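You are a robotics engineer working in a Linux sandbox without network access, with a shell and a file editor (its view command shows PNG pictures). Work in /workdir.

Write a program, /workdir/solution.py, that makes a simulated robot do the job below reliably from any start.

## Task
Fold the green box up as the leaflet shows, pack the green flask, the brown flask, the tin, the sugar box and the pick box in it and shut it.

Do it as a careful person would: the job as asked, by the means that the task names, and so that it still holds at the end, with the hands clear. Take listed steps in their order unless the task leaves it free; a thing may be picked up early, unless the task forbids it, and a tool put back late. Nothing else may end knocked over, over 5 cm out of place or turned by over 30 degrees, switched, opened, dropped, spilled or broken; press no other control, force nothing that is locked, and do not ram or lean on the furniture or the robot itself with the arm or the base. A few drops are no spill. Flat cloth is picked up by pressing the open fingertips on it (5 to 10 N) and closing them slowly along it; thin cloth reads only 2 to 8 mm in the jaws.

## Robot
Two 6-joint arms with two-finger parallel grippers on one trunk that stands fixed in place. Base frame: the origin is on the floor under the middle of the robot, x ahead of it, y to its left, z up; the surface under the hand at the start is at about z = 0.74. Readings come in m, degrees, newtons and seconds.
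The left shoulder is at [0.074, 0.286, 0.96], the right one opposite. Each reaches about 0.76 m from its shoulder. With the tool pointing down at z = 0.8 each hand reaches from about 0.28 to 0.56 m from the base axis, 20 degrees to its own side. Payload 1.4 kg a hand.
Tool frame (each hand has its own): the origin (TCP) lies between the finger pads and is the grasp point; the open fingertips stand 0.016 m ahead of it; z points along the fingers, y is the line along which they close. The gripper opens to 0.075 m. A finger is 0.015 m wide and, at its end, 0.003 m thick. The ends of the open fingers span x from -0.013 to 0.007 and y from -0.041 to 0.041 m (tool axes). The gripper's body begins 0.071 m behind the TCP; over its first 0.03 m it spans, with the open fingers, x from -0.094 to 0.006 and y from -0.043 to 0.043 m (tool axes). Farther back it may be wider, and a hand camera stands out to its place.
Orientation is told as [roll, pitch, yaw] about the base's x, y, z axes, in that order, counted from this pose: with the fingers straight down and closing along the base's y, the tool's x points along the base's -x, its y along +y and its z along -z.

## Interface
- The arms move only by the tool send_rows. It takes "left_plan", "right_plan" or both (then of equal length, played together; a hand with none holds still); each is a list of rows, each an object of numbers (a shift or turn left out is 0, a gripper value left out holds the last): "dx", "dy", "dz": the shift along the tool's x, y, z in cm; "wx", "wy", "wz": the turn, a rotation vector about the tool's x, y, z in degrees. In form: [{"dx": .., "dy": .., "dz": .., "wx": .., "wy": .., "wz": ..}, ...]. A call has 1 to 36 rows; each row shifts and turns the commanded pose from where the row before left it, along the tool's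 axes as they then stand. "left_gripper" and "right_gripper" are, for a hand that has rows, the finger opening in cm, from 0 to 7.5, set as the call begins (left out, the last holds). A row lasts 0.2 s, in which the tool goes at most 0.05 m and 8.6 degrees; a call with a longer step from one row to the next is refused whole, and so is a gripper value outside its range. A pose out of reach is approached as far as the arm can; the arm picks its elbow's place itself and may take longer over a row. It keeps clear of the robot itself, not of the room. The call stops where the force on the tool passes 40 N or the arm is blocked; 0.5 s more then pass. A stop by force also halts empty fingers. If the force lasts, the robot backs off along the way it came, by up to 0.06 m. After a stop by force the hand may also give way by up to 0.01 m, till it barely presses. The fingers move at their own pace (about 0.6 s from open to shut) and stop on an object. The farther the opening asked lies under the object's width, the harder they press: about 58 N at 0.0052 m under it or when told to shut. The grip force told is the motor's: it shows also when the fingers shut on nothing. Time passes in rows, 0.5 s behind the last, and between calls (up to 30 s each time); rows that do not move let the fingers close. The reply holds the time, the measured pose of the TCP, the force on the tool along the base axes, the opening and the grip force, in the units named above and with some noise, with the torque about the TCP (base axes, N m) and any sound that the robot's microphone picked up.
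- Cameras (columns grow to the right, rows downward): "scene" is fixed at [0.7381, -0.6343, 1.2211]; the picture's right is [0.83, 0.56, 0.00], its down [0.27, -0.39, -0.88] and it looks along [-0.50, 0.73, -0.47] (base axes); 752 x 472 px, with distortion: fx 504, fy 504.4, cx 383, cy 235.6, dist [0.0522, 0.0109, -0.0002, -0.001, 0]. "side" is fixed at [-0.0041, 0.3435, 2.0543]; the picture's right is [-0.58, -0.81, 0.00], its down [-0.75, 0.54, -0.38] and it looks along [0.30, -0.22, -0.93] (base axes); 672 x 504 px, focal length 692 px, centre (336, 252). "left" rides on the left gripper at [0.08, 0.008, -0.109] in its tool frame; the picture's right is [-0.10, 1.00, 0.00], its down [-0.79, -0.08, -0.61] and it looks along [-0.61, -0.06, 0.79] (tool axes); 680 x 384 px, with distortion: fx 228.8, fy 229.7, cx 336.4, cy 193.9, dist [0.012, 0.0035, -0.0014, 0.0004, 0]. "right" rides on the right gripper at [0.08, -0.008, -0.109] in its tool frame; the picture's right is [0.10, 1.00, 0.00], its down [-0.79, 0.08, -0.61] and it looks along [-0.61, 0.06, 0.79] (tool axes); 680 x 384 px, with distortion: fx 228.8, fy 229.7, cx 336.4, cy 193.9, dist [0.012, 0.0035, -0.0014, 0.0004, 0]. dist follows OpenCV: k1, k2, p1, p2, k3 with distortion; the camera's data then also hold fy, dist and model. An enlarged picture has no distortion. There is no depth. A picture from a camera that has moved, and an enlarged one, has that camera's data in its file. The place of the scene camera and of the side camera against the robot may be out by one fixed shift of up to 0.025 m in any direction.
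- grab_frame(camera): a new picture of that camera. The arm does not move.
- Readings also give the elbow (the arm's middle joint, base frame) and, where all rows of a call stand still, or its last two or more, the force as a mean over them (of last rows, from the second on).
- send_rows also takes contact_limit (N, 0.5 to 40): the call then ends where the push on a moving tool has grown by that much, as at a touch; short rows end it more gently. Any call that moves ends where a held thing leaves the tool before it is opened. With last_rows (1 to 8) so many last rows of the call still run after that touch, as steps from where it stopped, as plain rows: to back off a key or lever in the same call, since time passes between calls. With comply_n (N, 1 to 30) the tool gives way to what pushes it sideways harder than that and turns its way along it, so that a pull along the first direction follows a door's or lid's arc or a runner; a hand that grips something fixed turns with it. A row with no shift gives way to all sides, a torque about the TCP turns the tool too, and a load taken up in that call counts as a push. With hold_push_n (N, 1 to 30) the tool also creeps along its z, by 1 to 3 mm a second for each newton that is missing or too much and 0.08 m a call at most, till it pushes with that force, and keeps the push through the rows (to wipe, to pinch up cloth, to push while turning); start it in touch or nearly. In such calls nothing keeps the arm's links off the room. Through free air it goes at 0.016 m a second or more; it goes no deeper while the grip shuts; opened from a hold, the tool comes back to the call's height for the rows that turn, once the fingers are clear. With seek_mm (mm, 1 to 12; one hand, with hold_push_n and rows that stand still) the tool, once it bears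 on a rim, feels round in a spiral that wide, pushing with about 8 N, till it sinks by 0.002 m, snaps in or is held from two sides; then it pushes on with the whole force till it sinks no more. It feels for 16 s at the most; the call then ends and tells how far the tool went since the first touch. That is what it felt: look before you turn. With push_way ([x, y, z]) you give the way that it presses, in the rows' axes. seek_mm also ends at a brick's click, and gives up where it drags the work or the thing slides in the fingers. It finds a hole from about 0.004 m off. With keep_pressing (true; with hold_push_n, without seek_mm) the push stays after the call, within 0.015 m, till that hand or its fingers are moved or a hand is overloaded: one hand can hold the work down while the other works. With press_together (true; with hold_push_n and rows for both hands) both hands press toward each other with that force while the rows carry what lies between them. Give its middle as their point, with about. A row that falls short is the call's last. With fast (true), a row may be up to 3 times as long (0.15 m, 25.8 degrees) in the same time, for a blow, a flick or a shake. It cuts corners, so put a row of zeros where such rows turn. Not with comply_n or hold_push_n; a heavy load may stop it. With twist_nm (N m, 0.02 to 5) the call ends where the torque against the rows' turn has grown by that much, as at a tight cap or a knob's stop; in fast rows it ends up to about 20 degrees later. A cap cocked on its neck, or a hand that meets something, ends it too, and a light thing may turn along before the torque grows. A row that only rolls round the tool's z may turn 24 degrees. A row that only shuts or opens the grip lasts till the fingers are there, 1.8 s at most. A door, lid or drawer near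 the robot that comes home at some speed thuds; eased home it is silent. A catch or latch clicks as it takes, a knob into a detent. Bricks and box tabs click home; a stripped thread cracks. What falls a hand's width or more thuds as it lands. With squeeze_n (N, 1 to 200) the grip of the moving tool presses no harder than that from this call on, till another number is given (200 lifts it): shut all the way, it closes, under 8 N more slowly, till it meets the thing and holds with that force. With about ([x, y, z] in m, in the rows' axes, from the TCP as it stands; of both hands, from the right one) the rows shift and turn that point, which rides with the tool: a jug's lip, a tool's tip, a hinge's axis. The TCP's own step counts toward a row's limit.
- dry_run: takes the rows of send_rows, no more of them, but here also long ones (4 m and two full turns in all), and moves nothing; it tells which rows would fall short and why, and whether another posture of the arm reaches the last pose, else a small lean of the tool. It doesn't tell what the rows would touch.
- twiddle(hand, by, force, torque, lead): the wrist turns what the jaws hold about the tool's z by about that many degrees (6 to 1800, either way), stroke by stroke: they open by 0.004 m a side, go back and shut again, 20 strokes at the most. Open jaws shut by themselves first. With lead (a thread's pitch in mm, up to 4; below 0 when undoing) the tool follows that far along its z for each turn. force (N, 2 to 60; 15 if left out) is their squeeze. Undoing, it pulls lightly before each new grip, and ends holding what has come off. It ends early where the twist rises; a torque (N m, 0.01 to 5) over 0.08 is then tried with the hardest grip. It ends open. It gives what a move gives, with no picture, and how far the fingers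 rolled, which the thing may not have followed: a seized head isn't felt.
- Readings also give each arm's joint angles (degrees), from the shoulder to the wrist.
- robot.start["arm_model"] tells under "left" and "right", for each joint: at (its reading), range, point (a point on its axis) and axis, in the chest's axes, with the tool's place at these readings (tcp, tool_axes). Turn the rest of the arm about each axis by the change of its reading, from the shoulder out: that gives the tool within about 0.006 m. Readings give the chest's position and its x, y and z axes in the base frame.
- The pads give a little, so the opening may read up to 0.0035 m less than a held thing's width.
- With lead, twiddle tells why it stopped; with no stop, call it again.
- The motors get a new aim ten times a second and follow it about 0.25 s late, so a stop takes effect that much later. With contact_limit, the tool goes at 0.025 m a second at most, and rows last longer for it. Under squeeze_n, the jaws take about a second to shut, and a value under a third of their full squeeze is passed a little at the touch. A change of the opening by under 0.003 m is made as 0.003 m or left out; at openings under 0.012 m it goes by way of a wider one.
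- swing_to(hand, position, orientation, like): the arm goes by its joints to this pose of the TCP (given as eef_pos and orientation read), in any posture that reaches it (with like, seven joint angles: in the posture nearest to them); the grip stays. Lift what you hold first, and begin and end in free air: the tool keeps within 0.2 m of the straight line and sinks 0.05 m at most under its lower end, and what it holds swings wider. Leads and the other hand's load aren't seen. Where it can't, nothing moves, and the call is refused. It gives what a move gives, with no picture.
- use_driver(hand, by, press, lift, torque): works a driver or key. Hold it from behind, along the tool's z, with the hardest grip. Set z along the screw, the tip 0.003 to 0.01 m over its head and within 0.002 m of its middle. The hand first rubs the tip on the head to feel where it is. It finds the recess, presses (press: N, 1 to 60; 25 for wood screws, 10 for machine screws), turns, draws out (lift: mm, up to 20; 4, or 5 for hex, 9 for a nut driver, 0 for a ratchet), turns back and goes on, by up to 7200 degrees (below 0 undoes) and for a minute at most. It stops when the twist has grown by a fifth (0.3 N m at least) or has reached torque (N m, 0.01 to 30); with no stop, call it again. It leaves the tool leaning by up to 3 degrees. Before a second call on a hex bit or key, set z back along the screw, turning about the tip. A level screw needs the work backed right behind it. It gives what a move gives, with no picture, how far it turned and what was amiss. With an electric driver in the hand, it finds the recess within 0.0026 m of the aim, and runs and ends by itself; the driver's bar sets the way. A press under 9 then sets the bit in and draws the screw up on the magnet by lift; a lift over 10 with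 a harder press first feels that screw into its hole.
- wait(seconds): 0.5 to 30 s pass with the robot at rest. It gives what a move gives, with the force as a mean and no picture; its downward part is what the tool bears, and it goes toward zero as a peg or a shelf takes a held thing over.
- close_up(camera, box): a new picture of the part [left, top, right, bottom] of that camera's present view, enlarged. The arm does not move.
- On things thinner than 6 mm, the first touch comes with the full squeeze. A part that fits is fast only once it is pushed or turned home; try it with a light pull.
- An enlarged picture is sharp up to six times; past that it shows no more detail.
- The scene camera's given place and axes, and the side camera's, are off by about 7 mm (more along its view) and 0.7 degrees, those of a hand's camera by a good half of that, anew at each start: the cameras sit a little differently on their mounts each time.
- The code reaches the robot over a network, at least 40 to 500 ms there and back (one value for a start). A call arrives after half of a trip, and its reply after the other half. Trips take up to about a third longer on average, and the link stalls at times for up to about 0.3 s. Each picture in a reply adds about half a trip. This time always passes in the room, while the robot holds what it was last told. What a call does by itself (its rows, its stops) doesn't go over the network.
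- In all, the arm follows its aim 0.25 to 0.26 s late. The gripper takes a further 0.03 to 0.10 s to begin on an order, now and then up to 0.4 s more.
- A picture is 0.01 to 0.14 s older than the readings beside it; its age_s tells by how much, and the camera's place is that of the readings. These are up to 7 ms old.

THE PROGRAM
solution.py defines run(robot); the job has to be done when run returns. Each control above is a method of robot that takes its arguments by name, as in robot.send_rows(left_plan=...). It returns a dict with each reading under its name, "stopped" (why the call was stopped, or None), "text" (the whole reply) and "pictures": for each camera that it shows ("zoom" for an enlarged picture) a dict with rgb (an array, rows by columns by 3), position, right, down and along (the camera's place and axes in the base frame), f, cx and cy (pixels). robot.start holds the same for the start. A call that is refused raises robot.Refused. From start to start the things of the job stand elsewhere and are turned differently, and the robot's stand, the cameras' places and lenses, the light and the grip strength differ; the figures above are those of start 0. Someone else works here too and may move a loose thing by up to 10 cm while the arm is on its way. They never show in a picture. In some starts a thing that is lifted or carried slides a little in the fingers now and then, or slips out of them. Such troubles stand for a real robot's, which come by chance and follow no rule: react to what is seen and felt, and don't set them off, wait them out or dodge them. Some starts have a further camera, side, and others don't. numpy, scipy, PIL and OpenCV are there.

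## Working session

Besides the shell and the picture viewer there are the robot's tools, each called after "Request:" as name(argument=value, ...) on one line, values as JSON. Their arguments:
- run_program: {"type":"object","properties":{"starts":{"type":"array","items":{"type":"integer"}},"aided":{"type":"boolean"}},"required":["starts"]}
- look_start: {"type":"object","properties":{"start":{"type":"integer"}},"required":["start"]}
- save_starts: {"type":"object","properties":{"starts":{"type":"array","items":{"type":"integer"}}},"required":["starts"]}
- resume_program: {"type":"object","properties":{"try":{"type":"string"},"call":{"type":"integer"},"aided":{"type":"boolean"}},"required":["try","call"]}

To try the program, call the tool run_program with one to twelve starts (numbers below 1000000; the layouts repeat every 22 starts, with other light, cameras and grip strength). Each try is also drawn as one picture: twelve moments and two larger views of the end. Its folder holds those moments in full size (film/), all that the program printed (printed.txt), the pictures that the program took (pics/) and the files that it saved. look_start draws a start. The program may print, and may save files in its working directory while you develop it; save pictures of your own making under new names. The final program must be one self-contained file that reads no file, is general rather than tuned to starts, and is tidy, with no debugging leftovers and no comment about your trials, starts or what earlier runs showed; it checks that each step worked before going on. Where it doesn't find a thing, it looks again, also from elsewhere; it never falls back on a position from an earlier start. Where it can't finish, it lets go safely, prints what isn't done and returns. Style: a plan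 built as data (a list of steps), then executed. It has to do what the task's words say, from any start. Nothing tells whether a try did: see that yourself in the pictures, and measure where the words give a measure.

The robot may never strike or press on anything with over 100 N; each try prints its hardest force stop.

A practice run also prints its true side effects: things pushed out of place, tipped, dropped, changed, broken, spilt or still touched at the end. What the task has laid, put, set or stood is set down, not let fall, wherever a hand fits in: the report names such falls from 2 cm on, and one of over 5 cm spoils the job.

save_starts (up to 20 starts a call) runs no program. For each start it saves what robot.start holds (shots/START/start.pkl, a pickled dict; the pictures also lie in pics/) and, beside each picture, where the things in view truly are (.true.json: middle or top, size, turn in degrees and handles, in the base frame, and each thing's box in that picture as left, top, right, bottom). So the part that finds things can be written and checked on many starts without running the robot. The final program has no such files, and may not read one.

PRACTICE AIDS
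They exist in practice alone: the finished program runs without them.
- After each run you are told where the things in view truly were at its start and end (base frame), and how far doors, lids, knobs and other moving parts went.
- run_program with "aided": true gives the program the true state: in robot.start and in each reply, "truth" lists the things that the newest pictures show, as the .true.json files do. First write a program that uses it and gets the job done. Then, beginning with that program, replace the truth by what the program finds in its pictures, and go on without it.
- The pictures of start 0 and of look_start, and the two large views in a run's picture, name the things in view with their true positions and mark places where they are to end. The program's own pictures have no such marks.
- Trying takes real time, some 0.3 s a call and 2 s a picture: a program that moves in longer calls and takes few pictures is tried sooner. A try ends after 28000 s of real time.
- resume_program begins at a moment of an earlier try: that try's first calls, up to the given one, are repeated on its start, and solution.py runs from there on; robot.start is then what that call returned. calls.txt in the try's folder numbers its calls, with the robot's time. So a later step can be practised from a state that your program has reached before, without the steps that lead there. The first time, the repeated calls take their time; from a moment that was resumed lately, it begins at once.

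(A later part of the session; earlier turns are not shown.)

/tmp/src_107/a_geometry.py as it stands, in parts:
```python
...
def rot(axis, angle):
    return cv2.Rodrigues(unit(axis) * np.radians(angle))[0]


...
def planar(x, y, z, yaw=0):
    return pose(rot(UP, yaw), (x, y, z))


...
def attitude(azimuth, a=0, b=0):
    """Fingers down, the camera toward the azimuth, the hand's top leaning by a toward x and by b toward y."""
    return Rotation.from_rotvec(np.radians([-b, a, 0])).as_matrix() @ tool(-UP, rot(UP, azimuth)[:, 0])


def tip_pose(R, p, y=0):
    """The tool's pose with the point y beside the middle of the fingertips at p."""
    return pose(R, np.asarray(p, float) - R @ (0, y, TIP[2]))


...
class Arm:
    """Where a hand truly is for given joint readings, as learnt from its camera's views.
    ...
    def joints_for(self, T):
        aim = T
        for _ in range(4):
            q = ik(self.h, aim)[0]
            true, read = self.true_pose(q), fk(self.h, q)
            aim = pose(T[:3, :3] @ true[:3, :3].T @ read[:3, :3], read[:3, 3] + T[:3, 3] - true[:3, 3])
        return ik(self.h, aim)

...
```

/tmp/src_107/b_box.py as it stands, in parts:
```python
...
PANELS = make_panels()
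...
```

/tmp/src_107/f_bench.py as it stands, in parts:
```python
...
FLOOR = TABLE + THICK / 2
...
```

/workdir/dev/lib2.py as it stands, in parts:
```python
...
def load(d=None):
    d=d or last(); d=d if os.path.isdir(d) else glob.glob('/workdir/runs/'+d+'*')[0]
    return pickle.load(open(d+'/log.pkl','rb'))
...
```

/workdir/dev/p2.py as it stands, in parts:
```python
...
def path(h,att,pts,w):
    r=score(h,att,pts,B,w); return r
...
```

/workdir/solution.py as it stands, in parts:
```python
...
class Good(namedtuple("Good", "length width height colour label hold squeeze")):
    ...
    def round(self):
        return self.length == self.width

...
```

```bash
cd /workdir && ls runs/108_start1019 runs/108_start1019/film; ls runs/108_start1019/pics | head -60 | tr '\n' ' '; sed -n 1,5p runs/108_start1019/calls.txt | cut -c1-300; sed -n '/STEP 1 /,/STEP 3/p' runs/109_start1019/trace.txt | cut -c1-130
```

```text
runs/108_start1019:
calls.txt
film
film.png
pics
printed.txt
solution.py

runs/108_start1019/film:
00_0s.png
01_39s.png
02_91s.png
03_135s.png
04_204s.png
05_293s.png
06_410s.png
07_571s.png
08_794s.png
09_930s.png
10_1090s.png
11_1214s.png
000_left.json 000_left.png 000_right.json 000_right.png 000_scene.json 000_scene.png 000_side.json 000_side.png 001_scene.json 001_scene.png 003_left.json 003_left.png 006_left.json 006_left.png 008_left.json 008_left.png 011_left.json 011_left.png 015_left.json 015_left.png 021_left.json 021_left.png 024_left.json 024_left.png 026_left.json 026_left.png 029_left.json 029_left.png 031_left.json 031_left.png 034_left.json 034_left.png 037_left.json 037_left.png 039_left.json 039_left.png 043_right.json 043_right.png 046_right.json 046_right.png 049_right.json 049_right.png 052_right.json 052_right.png 056_left.json 056_left.png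 062_left.json 062_left.png 078_left.json 078_left.png 080_left.json 080_left.png 094_left.json 094_left.png 099_left.json 099_left.png 106_left.json 106_left.png 109_left.json 109_left.png 1 0.2 s grab_frame
2 4.4 s send_rows
3 4.8 s grab_frame
4 8.5 s send_rows
5 8.8 s grab_frame
43 run STEP 1 fold the far side up
44 brace R -35 -187 10 e -5 3 -4 F 0 -0 -0 w0/44 box 0 0 -0   
45 brace R -41 -187 -3 e -11 3 -5 F 1 -1 -19 w0/45 box 0 0 -0   
46 approach L 137 -21 19 e 0 -1 -3 F -0 0 -1 w62/0 box 0 0 -0   
47 approach LOOK n65 s0.92 c1.00 k1 B 413 349 10 box -7 -5 -0  
48 approach L 138 -22 22 e 1 -2 0 F 0 0 -1 w62/0 box -7 -5 -0   
49 settle L 136 -22 20 e -0 -2 -2 F -0 0 0 w62/0 box -7 -5 -0   
50 settle L 138 -20 23 e 1 -0 2 F -0 0 1 w62/0 box -7 -5 -0   
51 pinch L 161 -19 -1 e 2 1 0 F -4 -0 -5 w63/2 box -7 -5 -0   
52 pinch L 112 -18 -1 e -4 2 -2 F -6 -0 -21 w62/0 box -7 -5 -0   
53 pinch L 112 -18 -2 e -4 2 -2 F -6 -0 -21 w53/12 box -7 -5 -0   
54 pinch L 90 -18 -1 e -7 2 -3 F -6 -0 -20 w53/11 box -7 -5 -0 far=7  
55 pinch L 102 -18 2 e 4 2 1 F - w34/0 box -11 -4 1 far=21  stopped in row 24 (left hand): the held thing left the tool; the comma
56 pinch L 87 -18 -7 e -10 2 -9 F -1 -0 -7 w34/0 box -11 -4 1   
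57 pinch L 133 -19 38 e 5 1 -3 F -2 0 3 w75/0 box -11 -4 1   
58 survey L -1 31 211 e -1 1 1 F 0 -0 -0 w0/44 box -11 -4 1   
59 survey LOOK n126 s0.99 c0.99 k2 far:19~4.7/21 B 403 343 10 box -0 0 0  
60 approach L 124 -20 14 e -5 0 -6 F 0 0 1 w75/0 box -0 0 0   
61 approach LOOK n55 s0.95 c1.00 k1 B 404 348 11 box -3 -5 -0  
62 approach L 129 -20 18 e 0 0 -2 F 0 -0 -1 w75/0 box -3 -5 -0   
63 sweep L 102 -20 36 e 2 0 -5 F -4 0 0 w75/0 box -3 -5 -0 far=91  
64 sweep L 93 -19 33 e 6 1 -3 F -4 0 0 w75/0 box -3 -5 -0 far=106  
65 sweep L 88 -19 32 e 11 1 3 F -4 0 -1 w75/0 box -3 -5 -0 far=114  
66 sweep L 77 -18 25 e 3 2 -1 F -3 0 -6 w75/0 box -3 -5 -0 far=134  
67 sweep L 76 -18 24 e 2 2 -1 F -3 -0 -6 w75/0 box -3 -5 -0 far=137 FFE=-4 FBE=-5  
68 sweep L 75 -18 23 e 1 2 -3 F -2 -0 -6 w75/0 box -4 -4 -0 far=140 FFE=-10 FBE=-10  
69 sweep L 75 -18 23 e 1 2 -2 F -2 -0 -7 w75/0 box -4 -4 -0 FFE=-8 FBE=-8  
70 sweep L 89 -17 89 e 4 3 8 F 1 -1 -4 w75/0 box -4 -4 -0 far=82 FFE=-1 FBE=-1  
71 survey L -0 32 210 e -0 2 -0 F 0 -0 -0 w0/44 box -4 -4 -0   
72 survey LOOK n138 s1.00 c0.97 k2 far:82~1.0/82 B 403 344 11 box -1 -0 -0  
73 approach L 81 -18 51 e -5 2 -4 F 0 -0 1 w75/0 box -1 -0 -0   
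74 approach LOOK n72 s0.95 c0.98 k1 B 402 348 11 box -1 -5 -0  
75 approach L 84 -20 51 e -2 0 -4 F 0 0 2 w75/0 box -1 -5 -0   
76 settle L 85 -17 51 e -1 3 -3 F -0 -0 -0 w75/0 box -1 -5 -0   
77 settle L 85 -20 52 e -1 -0 -2 F 0 0 1 w75/0 box -1 -5 -0   
78 sweep L 97 -21 38 e -3 -1 -3 F -2 0 -0 w75/0 box -1 -5 -0 far=104  
79 sweep L 91 -20 36 e 4 0 -0 F -1 -0 -1 w75/0 box -1 -5 -0 far=113  
80 sweep L 81 -20 31 e 5 0 2 F -1 -0 -3 w75/0 box -1 -5 -0 far=130  
81 sweep L 77 -20 25 e 4 0 2 F -3 0 -7 w75/1 box -1 -5 -0 far=137 FFE=-4 FBE=-4  
82 sweep L 76 -21 24 e 3 -1 1 F -3 0 -6 w75/0 box -1 -5 -0 far=140 FFE=-9 FBE=-9  
83 sweep L 75 -20 23 e 3 0 0 F -3 0 -7 w75/0 box -1 -5 -0 far=142 FFE=-14 FBE=-14  
84 sweep L 74 -20 22 e 2 0 -1 F -3 0 -7 w75/0 box -1 -5 -0 far=144 FFE=-20 FBE=-20  
85 sweep L 74 -20 22 e 1 -0 -1 F -3 1 -5 w75/0 box -1 -5 -0 FFE=-23 FBE=-24  
86 sweep L 73 -19 21 e 1 1 -2 F -3 0 -5 w75/0 box -1 -5 -0 far=147 FFE=-28 FBE=-28  
87 sweep L 74 -19 22 e 1 1 -1 F -3 0 -6 w75/0 box -1 -5 -0 far=145 FFE=-23 FBE=-23  
88 sweep L 90 -21 85 e 4 -1 4 F -0 0 -1 w75/0 box -1 -5 -0 far=87 FFE=-11 FBE=-11  
89 survey L -1 30 209 e -1 0 -1 F 0 -0 1 w0/43 box -1 -5 -0   
90 survey LOOK n116 s0.82 c0.97 k2 far:87~1.2/87 B 403 343 10 box -1 1 0  
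90 mark CK 2
90 run STEP 2 fold the near side up
91 park R -158 -601 200 e 30 18 -8 F 0 0 -0 w0/45 box -1 1 0   
92 park R -188 -621 209 e -0 -2 0 F 1 0 -1 w0/44 box -1 1 0   
93 approach L -3 -1 18 e -3 -1 -3 F 0 0 -0 w75/0 box -1 1 0   
94 approach LOOK n47 s0.96 c1.00 k1 B 403 347 11 box -2 -3 -0  
95 approach L -1 -1 18 e -1 -1 -3 F 0 0 1 w75/0 box -2 -3 -0   
96 settle L -1 -0 18 e -1 -0 -3 F 0 0 1 w75/0 box -2 -3 -0   
97 settle L 1 -0 22 e 1 -0 0 F -0 0 -0 w75/0 box -2 -3 -0   
98 drag L -1 1 0 e -1 1 -1 F 0 -0 -19 w75/0 box -2 -3 -0   
99 drag L 103 -16 33 e 2 -0 2 F -0 0 0 w75/0 box 97 -15 -5   
100 survey L 13 -0 84 e 2 -0 2 F -0 0 1 w75/0 box 6 -0 4   
101 survey L -70 -32 214 e -0 -2 4 F 0 0 -3 w0/44 box 6 -0 4   
102 survey LOOK n194 s0.92 c0.99 k1 B 502 349 5 box -2 0 1  
103 brace R -8 -185 9 e -8 5 -4 F -1 -3 4 w0/45 box -2 0 1   
104 brace R -13 -185 -8 e -13 5 -10 F 2 -0 -20 w0/44 box -2 0 1   
105 approach L -145 -19 20 e -8 1 -1 F 1 -0 -1 w62/0 box -2 0 1   
106 approach LOOK n65 s0.87 c0.99 k1 B 505 346 5 box -4 4 0  
107 approach L -140 -17 19 e -4 3 -3 F 0 -1 -1 w62/0 box -4 4 0   
108 settle L -136 -21 21 e 1 -1 -1 F -0 0 2 w62/0 box -4 4 0   
109 pinch L -166 -22 -3 e -7 -2 -2 F 4 1 -2 w62/1 box -4 4 0   
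110 pinch L -113 -19 0 e 3 1 0 F 6 0 -19 w62/2 box -3 3 0   
111 pinch L -119 -19 -1 e -3 1 -1 F 6 0 -19 w50/10 box -3 3 -1   
112 pinch L -102 -19 -0 e -5 1 -2 F 6 -0 -19 w50/10 box -3 3 -1 near=8  
113 pinch L -102 -20 1 e -4 0 -0 F 3 -0 -7 w42/6 box -2 3 -1 near=39  
114 pinch L -135 -19 41 e -6 1 -0 F 1 -1 -2 w75/0 box -2 3 -1 near=17  
115 survey L -127 -19 82 e 1 1 1 F -0 -0 -0 w75/0 box -2 3 -1   
116 survey L -0 30 208 e -0 -0 -2 F 0 0 -0 w0/41 box -2 3 -1   
117 survey LOOK n116 s0.83 c0.98 k2 near:17~5.0/17 B 504 350 5 box -2 -1 -0  
118 approach L -136 -20 13 e -6 0 -4 F 0 0 3 w75/0 box -2 -1 -0   
119 approach LOOK n55 s0.85 c0.99 k1 B 504 345 5 box -0 3 -0  
120 approach L -132 -20 13 e -2 -0 -5 F -0 1 3 w75/0 box -0 3 -0   
121 settle L -129 -20 18 e 1 0 0 F -0 0 0 w75/0 box -0 3 -0   
122 sweep L -103 -20 43 e -3 -0 2 F 4 -0 -3 w75/0 box 3 4 -0 near=92  
123 sweep L -89 -21 39 e -2 -1 2 F 3 -0 -5 w75/1 box 3 4 -0 near=112  
124 sweep L -73 -20 29 e 3 -0 1 F 3 -0 -6 w75/0 box 3 4 -0 near=136  
125 sweep L -71 -20 27 e 3 -0 2 F 2 -0 -10 w75/0 box 3 4 -0 NBE=-7 near=140 NFE=-7  
126 sweep L -70 -20 25 e 4 -0 -0 F 2 0 -8 w75/0 box 3 4 -0 NBE=-16 near=143 NFE=-16  
127 sweep L -70 -20 25 e 4 -0 0 F 2 0 -7 w75/0 box 3 4 -0   
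128 sweep L -82 -21 82 e 4 -1 1 F -0 0 -0 w75/0 box 3 4 -0 NBE=-5 near=85 NFE=-4  
129 survey L -1 29 207 e -1 -1 -3 F -0 0 1 w0/40 box 3 4 -0   
130 survey LOOK n116 s0.79 c0.96 k2 near:85~1.3/85 B 507 351 4 box -1 -1 0  
130 mark CK 3
130 run STEP 3 lift the edge of the inner wall
```

```bash
cd /workdir && ls runs/108_start1019/pics | grep png | tr '\n' ' ' | cut -c1-1500; echo; cat runs/108_start1019/printed.txt | head; ls dev; sed -n '105,135p' runs/108_start1019/calls.txt
```

```text
000_left.png 000_right.png 000_scene.png 000_side.png 001_scene.png 003_left.png 006_left.png 008_left.png 011_left.png 015_left.png 021_left.png 024_left.png 026_left.png 029_left.png 031_left.png 034_left.png 037_left.png 039_left.png 043_right.png 046_right.png 049_right.png 052_right.png 056_left.png 062_left.png 078_left.png 080_left.png 094_left.png 099_left.png 106_left.png 109_left.png 117_left.png 122_left.png 140_left.png 145_left.png 153_left.png 158_left.png 171_left.png 173_left.png 185_left.png 187_left.png 198_left.png 207_left.png 212_left.png 215_left.png 228_left.png 230_left.png 234_left.png 247_left.png 249_left.png 252_left.png 266_left.png 275_left.png 279_left.png 283_left.png 298_left.png 300_left.png 311_left.png 313_left.png 324_left.png 333_left.png 337_left.png 348_left.png 350_left.png 361_left.png 363_left.png 373_left.png 382_left.png 386_left.png 397_left.png 399_left.png 410_left.png 412_left.png 423_left.png 431_left.png 436_left.png 446_left.png 448_left.png 459_left.png 461_left.png 472_left.png 

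Trying to fold the near side up: the near panel slips from the fingers
Trying to fold the near side up: the near panel slips from the fingers
Trying to fold the near side up: the near panel slips from the fingers
Trying to fold the near side up: the near panel slips from the fingers
Trying to fold the near side up: the near panel slips from the fingers
Trying to fold the near side up: the near panel slips from the fingers
Not done: fold the near side up; lift the edge of the inner wall; turn the far front ear in; turn the near front ear in; turn the near back ear in; turn the far back ear in; crease the top of the front wall; bend the inner wall over; roll the front wall in and lock it; press the near back ear square; press the far back ear square; fold the far wing in; fold the near wing in; fold the flap in; fold the back wall up; raise the lid; pack the green flask; pack the brown flask; pack the tin; pack the sugar box; pack the pick box; see that all the goods lie in the box; shut the lid
core.py
e1.py
e2.py
e3.py
e4.py
e5.py
e6.py
exp.py
hands.py
job.py
kin.py
lib.py
lib2.py
mk.sh
mock.py
model.py
p1.py
p2.py
p3.py
p4.py
p5.py
plan.py
rig.py
sub.py
t1.py
t10.py
t11.py
t12.py
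t2.py
t3.py
t4.py
t5.py
t6.py
t7.py
t8.py
t9.py
v.py
x1.py
x2.py
x3.py
x_drop.py
105 277.6 s send_rows
106 280.8 s send_rows
107 284.0 s send_rows
108 292.9 s wait
109 295.3 s send_rows
110 302.0 s send_rows
111 302.4 s grab_frame
112 311.0 s send_rows
113 312.5 s send_rows
114 317.8 s send_rows
115 318.2 s grab_frame
116 319.6 s send_rows
117 321.0 s send_rows
118 323.5 s send_rows
119 328.6 s send_rows
120 330.4 s send_rows
121 332.9 s send_rows
122 333.2 s grab_frame
123 338.9 s send_rows
124 341.6 s send_rows
125 346.7 s send_rows
126 347.1 s grab_frame
127 348.3 s send_rows
128 349.7 s send_rows
129 351.0 s send_rows
130 353.5 s send_rows
131 355.0 s send_rows
132 357.6 s send_rows
133 360.1 s send_rows
134 365.8 s send_rows
135 368.5 s send_rows
```

View /workdir/runs/108_start1019/film.png

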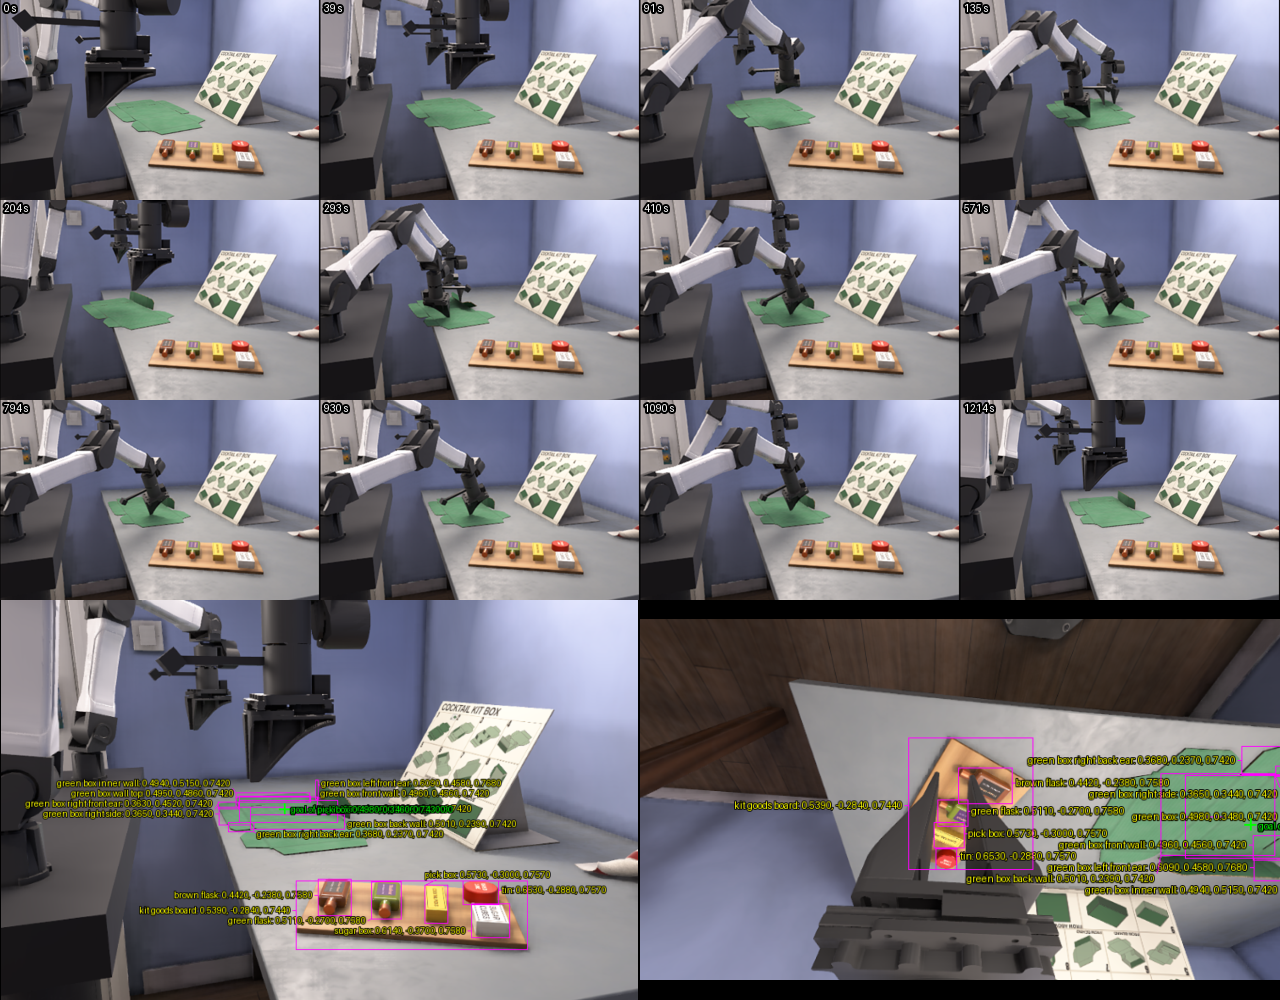

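```bash
cd /workdir && python - <<'E'
import cv2, numpy as np
d='runs/108_start1019/pics/'
ims=[cv2.imread(d+n+'_left.png') for n in ('109','117','122','140','145','153')]
cv2.imwrite('pics/v.png',np.vstack([np.hstack(ims[i:i+2]) for i in (0,2,4)]))
E
```

```text
(no output)
```

View /workdir/pics/v.png

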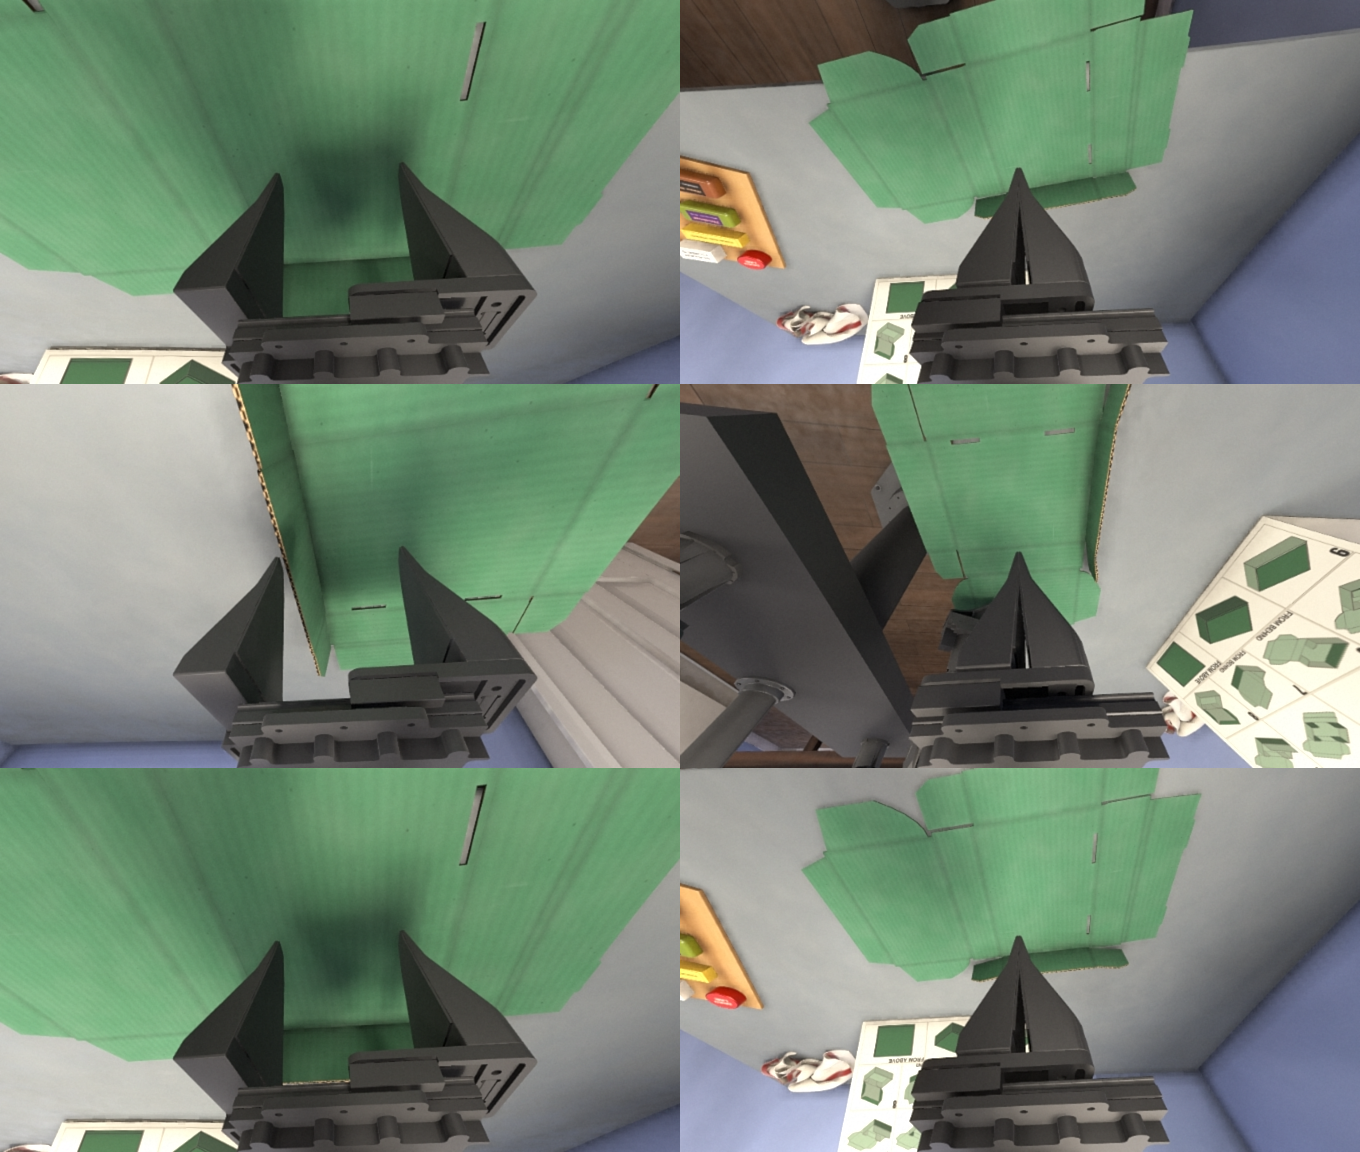

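```bash
cd /workdir && python - <<'E'
import cv2, numpy as np, json
d='runs/108_start1019/pics/'
ns=('158','171','173','185','187','212')
ims=[cv2.imread(d+n+'_left.png') for n in ns]
cv2.imwrite('pics/v.png',np.vstack([np.hstack(ims[i:i+2]) for i in (0,2,4)]))
E
cat runs/108_start1019/pics/158_left.json | head -c 600; sed -n '150,190p' runs/108_start1019/calls.txt | tr '\n' ';'
```

```text
{"position": [0.337, 0.2391, 0.8986], "right": [-0.9993, 0.0071, -0.0375], "down": [-0.0171, 0.7957, 0.6054], "along": [0.0341, 0.6056, -0.795], "f": 228.8, "cx": 336.4, "cy": 193.9, "fy": 229.7, "dist": [0.012, 0.0035, -0.0014, 0.0004, 0], "model": "radial", "age_s": 0.099}150 410.4 s grab_frame;151 417.9 s send_rows;152 418.3 s grab_frame;153 419.6 s send_rows;154 422.1 s send_rows;155 423.5 s send_rows;156 426.3 s send_rows;157 428.7 s send_rows;158 434.4 s send_rows;159 437.2 s send_rows;160 438.8 s send_rows;161 444.4 s send_rows;162 444.8 s grab_frame;163 447.1 s send_rows;164 452.4 s send_rows;165 453.5 s swing_to;166 457.4 s send_rows;167 462.2 s send_rows;168 463.2 s swing_to;169 468.7 s send_rows;170 469.0 s grab_frame;171 475.1 s send_rows;172 477.8 s send_rows;173 484.9 s send_rows;174 485.2 s grab_frame;175 489.7 s send_rows;176 493.4 s send_rows;177 493.7 s grab_frame;178 497.2 s send_rows;179 502.2 s send_rows;180 503.2 s send_rows;181 505.8 s send_rows;182 507.3 s send_rows;183 509.5 s send_rows;184 512.0 s send_rows;185 517.7 s send_rows;186 520.4 s send_rows;187 522.2 s send_rows;188 528.0 s send_rows;189 528.3 s grab_frame;190 535.7 s send_rows;
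```

View /workdir/pics/v.png

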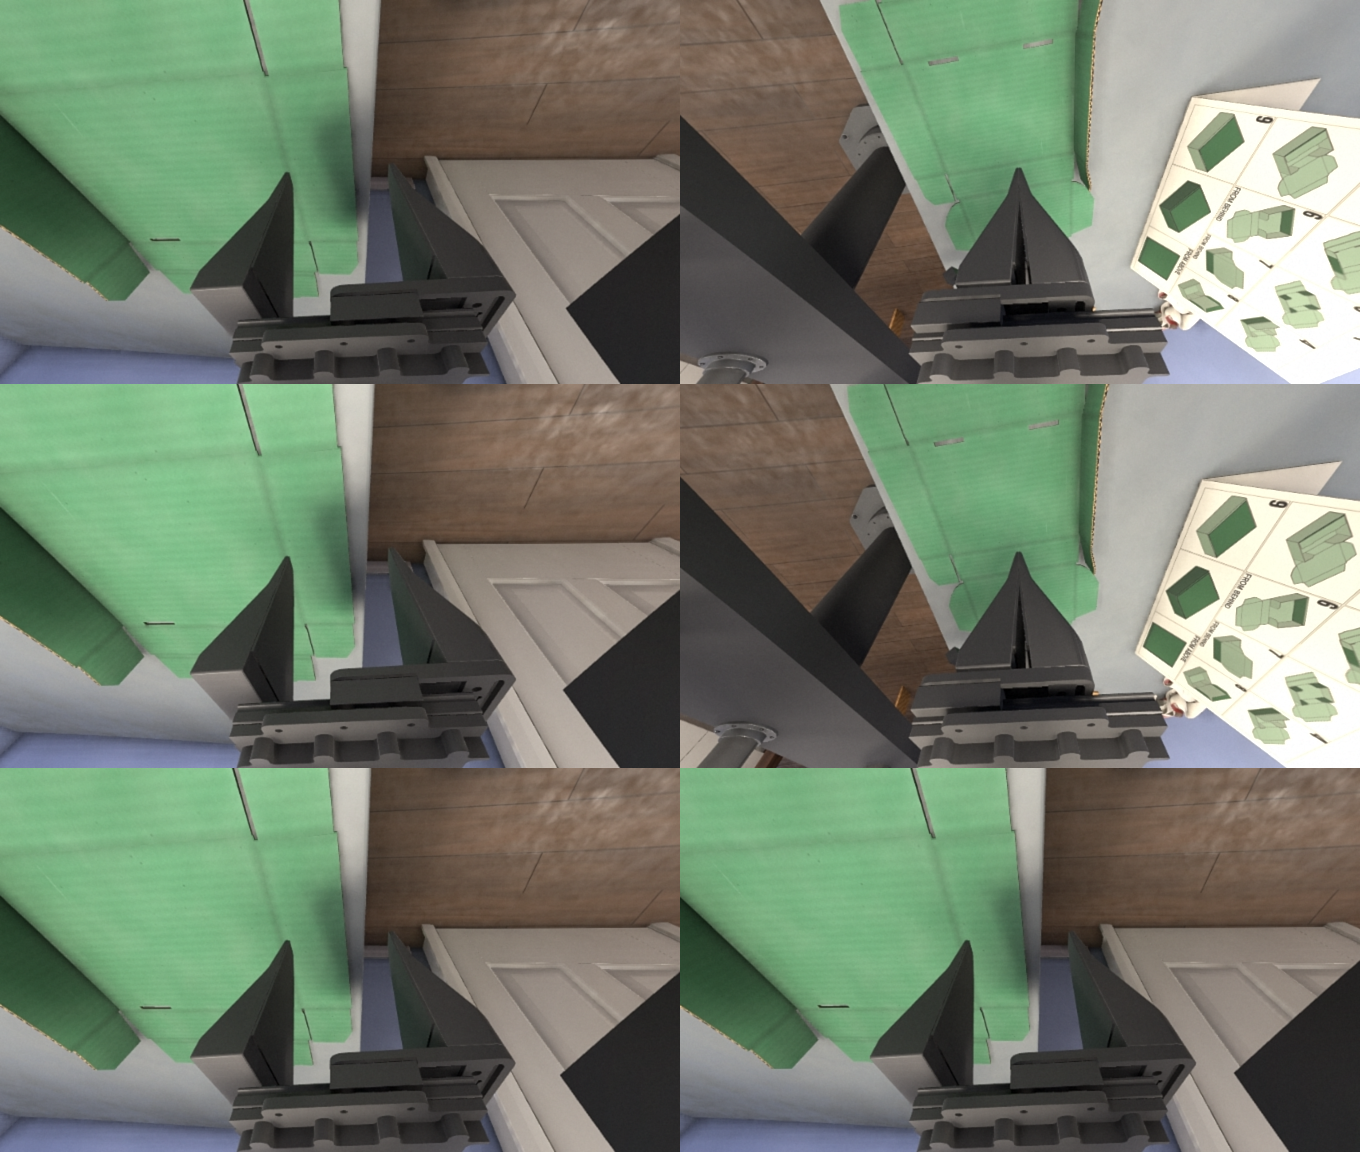

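```bash
cd /workdir && cat dev/lib2.py | head -40; grep -h ARMS runs/08[0-9]_*/trace.txt runs/100_*/trace.txt 2>/dev/null | sed 's/.*\[\(0\.[0-9 ]*0\.[0-9 ]*\)\]$/\1/' | sort | uniq | tr '\n' ';'; cat > /tmp/t_reach.py <<'E'
import sys, pickle, numpy as np
sys.path.insert(0,'/workdir')
src=''.join(open('/workdir/src/'+f).read() for f in sorted(__import__('os').listdir('/workdir/src')) if f.endswith('.py'))
exec(src)
d=pickle.load(open('/workdir/runs/109_start1016/ck_8.pkl','rb'))
A=Arm('left'); A.__dict__.update(d['arm']['left'])
root = PANELS["top"].at + (-.025, 0, 0)
def under(away,width,z=0,lean=32): return tip_pose(rot((1, 0, 0), -lean) @ attitude(180), root + (0, away, z), width / 2)
for x in (.37,.39,.41,.43):
  for y in (.33,.35,.368):
    out=[]
    for yaw in (-14,-10,-5,0,5,10,14):
        B=planar(x,y,FLOOR,yaw)
        first=next((a for a in range(32,15,-2) if A.joints_for(B@under(.066,.03,.02,a+2))[1]>1),16)
        ms=[A.joints_for(B@T) for T in (under(.042,.03,.02,first),under(.033,.03,.029,first),under(.019,.03,.032),under(.014,.03,.004),under(.008,.014,.002))]
        k=int(np.argmin([m for q,m in ms])); out.append('%d:%d/%.0f'%(first,k,ms[k][1]))
    print(x,y,out)
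print(np.round(A.joints_for(planar(.39,.35,FLOOR,-10)@under(.019,.03,.032))[0]))
E
python /tmp/t_reach.py
```

```text
import os, sys, glob, pickle, time, json
for f in sorted(glob.glob('/workdir/src/[a-d]_*.py')): exec(compile(open(f).read(), f, 'exec'))
np.set_printoptions(precision=4, suppress=True, linewidth=170)
def sheet(ims, cols, name='v', k=1):
    ims=[cv2.resize(i,None,fx=k,fy=k,interpolation=cv2.INTER_AREA) for i in ims]
    h=max(i.shape[0] for i in ims); w=max(i.shape[1] for i in ims); rows=-(-len(ims)//cols)
    M=np.zeros((rows*h,cols*w,3),np.uint8)
    for j,i in enumerate(ims): M[j//cols*h:j//cols*h+i.shape[0], j%cols*w:j%cols*w+i.shape[1]]=i
    cv2.imwrite('/workdir/pics/%s.png'%name,M[:,:,::-1])
def last(k=1): return sorted(glob.glob('/workdir/runs/*'))[-k]
def load(d=None):
    d=d or last(); d=d if os.path.isdir(d) else glob.glob('/workdir/runs/'+d+'*')[0]
    return pickle.load(open(d+'/log.pkl','rb'))
def true_name(n): return n[10:].replace("left", "far").replace("right", "near").replace("lid wing", "wing").replace("lid flap", "flap").replace(" side", "").replace("wall top", "top").replace(" wall", "")
def truth(l):
    T=l.get("truth",[]); b=[t for t in T if t["name"]=="green box"]
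    return (planar(*b[0]["centre"][:2],.7414,b[0]["yaw"]+180) if b else None), {true_name(t["name"]):t["now"] for t in T if "now" in t}
def draw(s, C, B, angles, reach=3):
    im=(s.picture['rgb']*(.6+.4*s.open[...,None])).astype(np.uint8)
    i,P,slope,off,clear=s.edges(C,frames(B,angles),reach)
    for (x,y),o,c in zip(project(s.picture,C,P),off,clear): cv2.circle(im,(int(round(x)),int(round(y))),1,(255,255,0) if c>.3 and abs(o)<1.3 else (255,0,255),-1)
    return im
def shots(d):
    d=glob.glob('/workdir/runs/'+d+'*')[0]; S=pickle.load(open(d+'/shots.pkl','rb'))
    files=sorted(glob.glob(d+'/pics/*.png'),key=lambda f:int(os.path.basename(f).split('_')[0]))[-len(S):]
    for s,f in zip(S,files): s['file']=f; assert s['camera'] in f,(f,s['camera'])
    return {s['n']:s for s in S}
def sight_of(s): return Sight({**s['picture'],'rgb':cv2.imread(s['file'])[:,:,::-1].copy()},s['C'],[apply(T,p) for T,w in s['hands'] for p in hand_hulls(w)]+([apply(s['B']@X,GOODS[n].hull) for n,X in s.get('packed',{}).items()]+([apply(s['hands'][HANDS.index(s['carried'][0])][0]@s['carried'][2],GOODS[s['carried'][1]].hull)] if s.get('carried') else []) if 'changed' in s else []))
0.171 0.585;0.209 0.584;0.225 0.62 ;0.228 0.623;0.232 0.61 ;0.239 0.642;0.24 0.63;0.247 0.648;0.257 0.651;0.258 0.661;0.261 0.654;0.262 0.639;0.266 0.641;0.27  0.645;0.275 0.672;0.276 0.673;0.278 0.653;0.281 0.656;0.298 0.676;0.3   0.679;0.304 0.681;0.304 0.682;0.307 0.683;0.308 0.699;0.312 0.696;0.318 0.697;0.323 0.7  ;0.37 0.33 ['22:2/0', '24:2/4', '28:2/9', '32:0/11', '32:0/16', '32:0/21', '32:1/25']
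0.37 0.35 ['20:2/-5', '22:2/-0', '26:2/5', '30:0/10', '32:0/12', '32:0/17', '32:0/21']
0.37 0.368 ['16:2/-10', '20:2/-5', '22:2/1', '26:2/6', '30:0/11', '32:0/14', '32:0/18']
0.39 0.33 ['18:2/-5', '22:2/-0', '26:2/6', '30:0/11', '32:0/14', '32:0/19', '32:0/24']
0.39 0.35 ['16:2/-12', '18:2/-5', '22:2/1', '26:2/7', '32:0/10', '32:0/16', '32:0/20']
0.39 0.368 ['16:2/-21', '16:2/-12', '20:2/-3', '24:2/3', '28:2/9', '32:0/12', '32:0/16']
0.41 0.33 ['16:2/-17', '18:2/-6', '22:2/2', '28:2/8', '32:0/11', '32:0/17', '32:0/22']
0.41 0.35 ['16:2/-20', '16:2/-15', '20:2/-4', '24:2/4', '28:2/10', '32:0/13', '32:0/18']
0.41 0.368 ['16:2/-21', '16:2/-20', '16:2/-11', '20:2/-1', '26:2/6', '30:0/12', '32:0/14']
0.43 0.33 ['16:2/-19', '16:2/-18', '18:2/-4', '24:2/4', '30:0/11', '32:0/15', '32:0/20']
0.43 0.35 ['16:2/-27', '16:2/-19', '16:2/-14', '20:2/-1', '26:2/7', '32:0/10', '32:0/16']
0.43 0.368 ['16:2/-37', '16:2/-25', '16:2/-18', '18:2/-8', '22:2/2', '28:2/9', '32:0/12']
[-35.  71.  42.  93.  69. -50.]
```

```bash
cd /workdir && for f in runs/08[02]_*/trace.txt runs/100_*/trace.txt runs/109_*/trace.txt; do a=$(sed -n '/STEP 8 /,/STEP 9/p' $f | grep -m1 -o 'B [0-9]* [0-9]* [-0-9]*'); b=$(grep -c ' drag L.*w75' $f); c=$(grep -o '\[0\.[0-9 ]*0\.[0-9 ]*\]$' $f | head -1); echo -n "${f:5:3}/$(echo $f | sed 's/.*start//; s#/.*##') $a d$((b/2)) $c; "; done
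```

```text
080/1 B 429 349 -5 d3 [0.258 0.661]; 080/2 B 403 352 8 d1 [0.225 0.62 ]; 080/3 B 429 345 2 d3 [0.304 0.682]; 080/6 B 433 343 -0 d2 [0.3   0.679]; 080/8 B 429 347 4 d1 [0.261 0.654]; 080/9 B 425 346 -7 d5 [0.239 0.642]; 082/11 B 422 348 0 d3 [0.232 0.61 ]; 082/12 B 431 345 5 d1 [0.308 0.699]; 082/13 B 430 345 1 d4 [0.323 0.7  ]; 082/14 B 403 339 -0 d1 [0.24 0.63]; 082/15 B 425 345 1 d6 [0.27  0.645]; 082/16 B 423 347 1 d7 [0.312 0.696]; 082/17 B 444 349 0 d1 [0.262 0.639]; 082/18 B 428 343 -0 d8 [0.275 0.672]; 082/19 B 422 344 3 d5 [0.307 0.683]; 082/20 B 425 341 1 d2 [0.318 0.697]; 082/21 B 422 340 1 d4 [0.281 0.656]; 082/9 B 420 349 -1 d3 [0.239 0.642]; 100/22 B 380 352 0 d1 [0.209 0.584]; 100/23 B 416 348 -4 d2 [0.247 0.648]; 100/24 B 407 347 8 d1 [0.228 0.623]; 100/26 B 392 351 -9 d1 [0.171 0.585]; 100/28 B 421 344 -0 d2 [0.298 0.676]; 100/30 B 426 345 3 d3 [0.257 0.651]; 100/33 B 426 349 1 d0 [0.232 0.61 ]; 100/35 B 427 348 1 d3 [0.323 0.7  ]; 100/37 B 422 343 1 d3 [0.266 0.641]; 100/40 B 425 344 1 d3 [0.276 0.673]; 100/41 B 427 344 2 d3 [0.304 0.681]; 100/43 B 414 346 1 d2 [0.278 0.653]; 109/1000 B 371 360 1 d1 [0.174 0.549]; 109/1014 B 403 348 7 d0 [0.226 0.62 ]; 109/1016 B 392 351 -9 d1 [0.17  0.583]; 109/1017 B 383 343 -1 d1 [0.193 0.588]; 109/1019 B 434 349 3 d4 [0.33  0.721]; 109/1021 B 427 345 0 d3 [0.254 0.647]; 
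```

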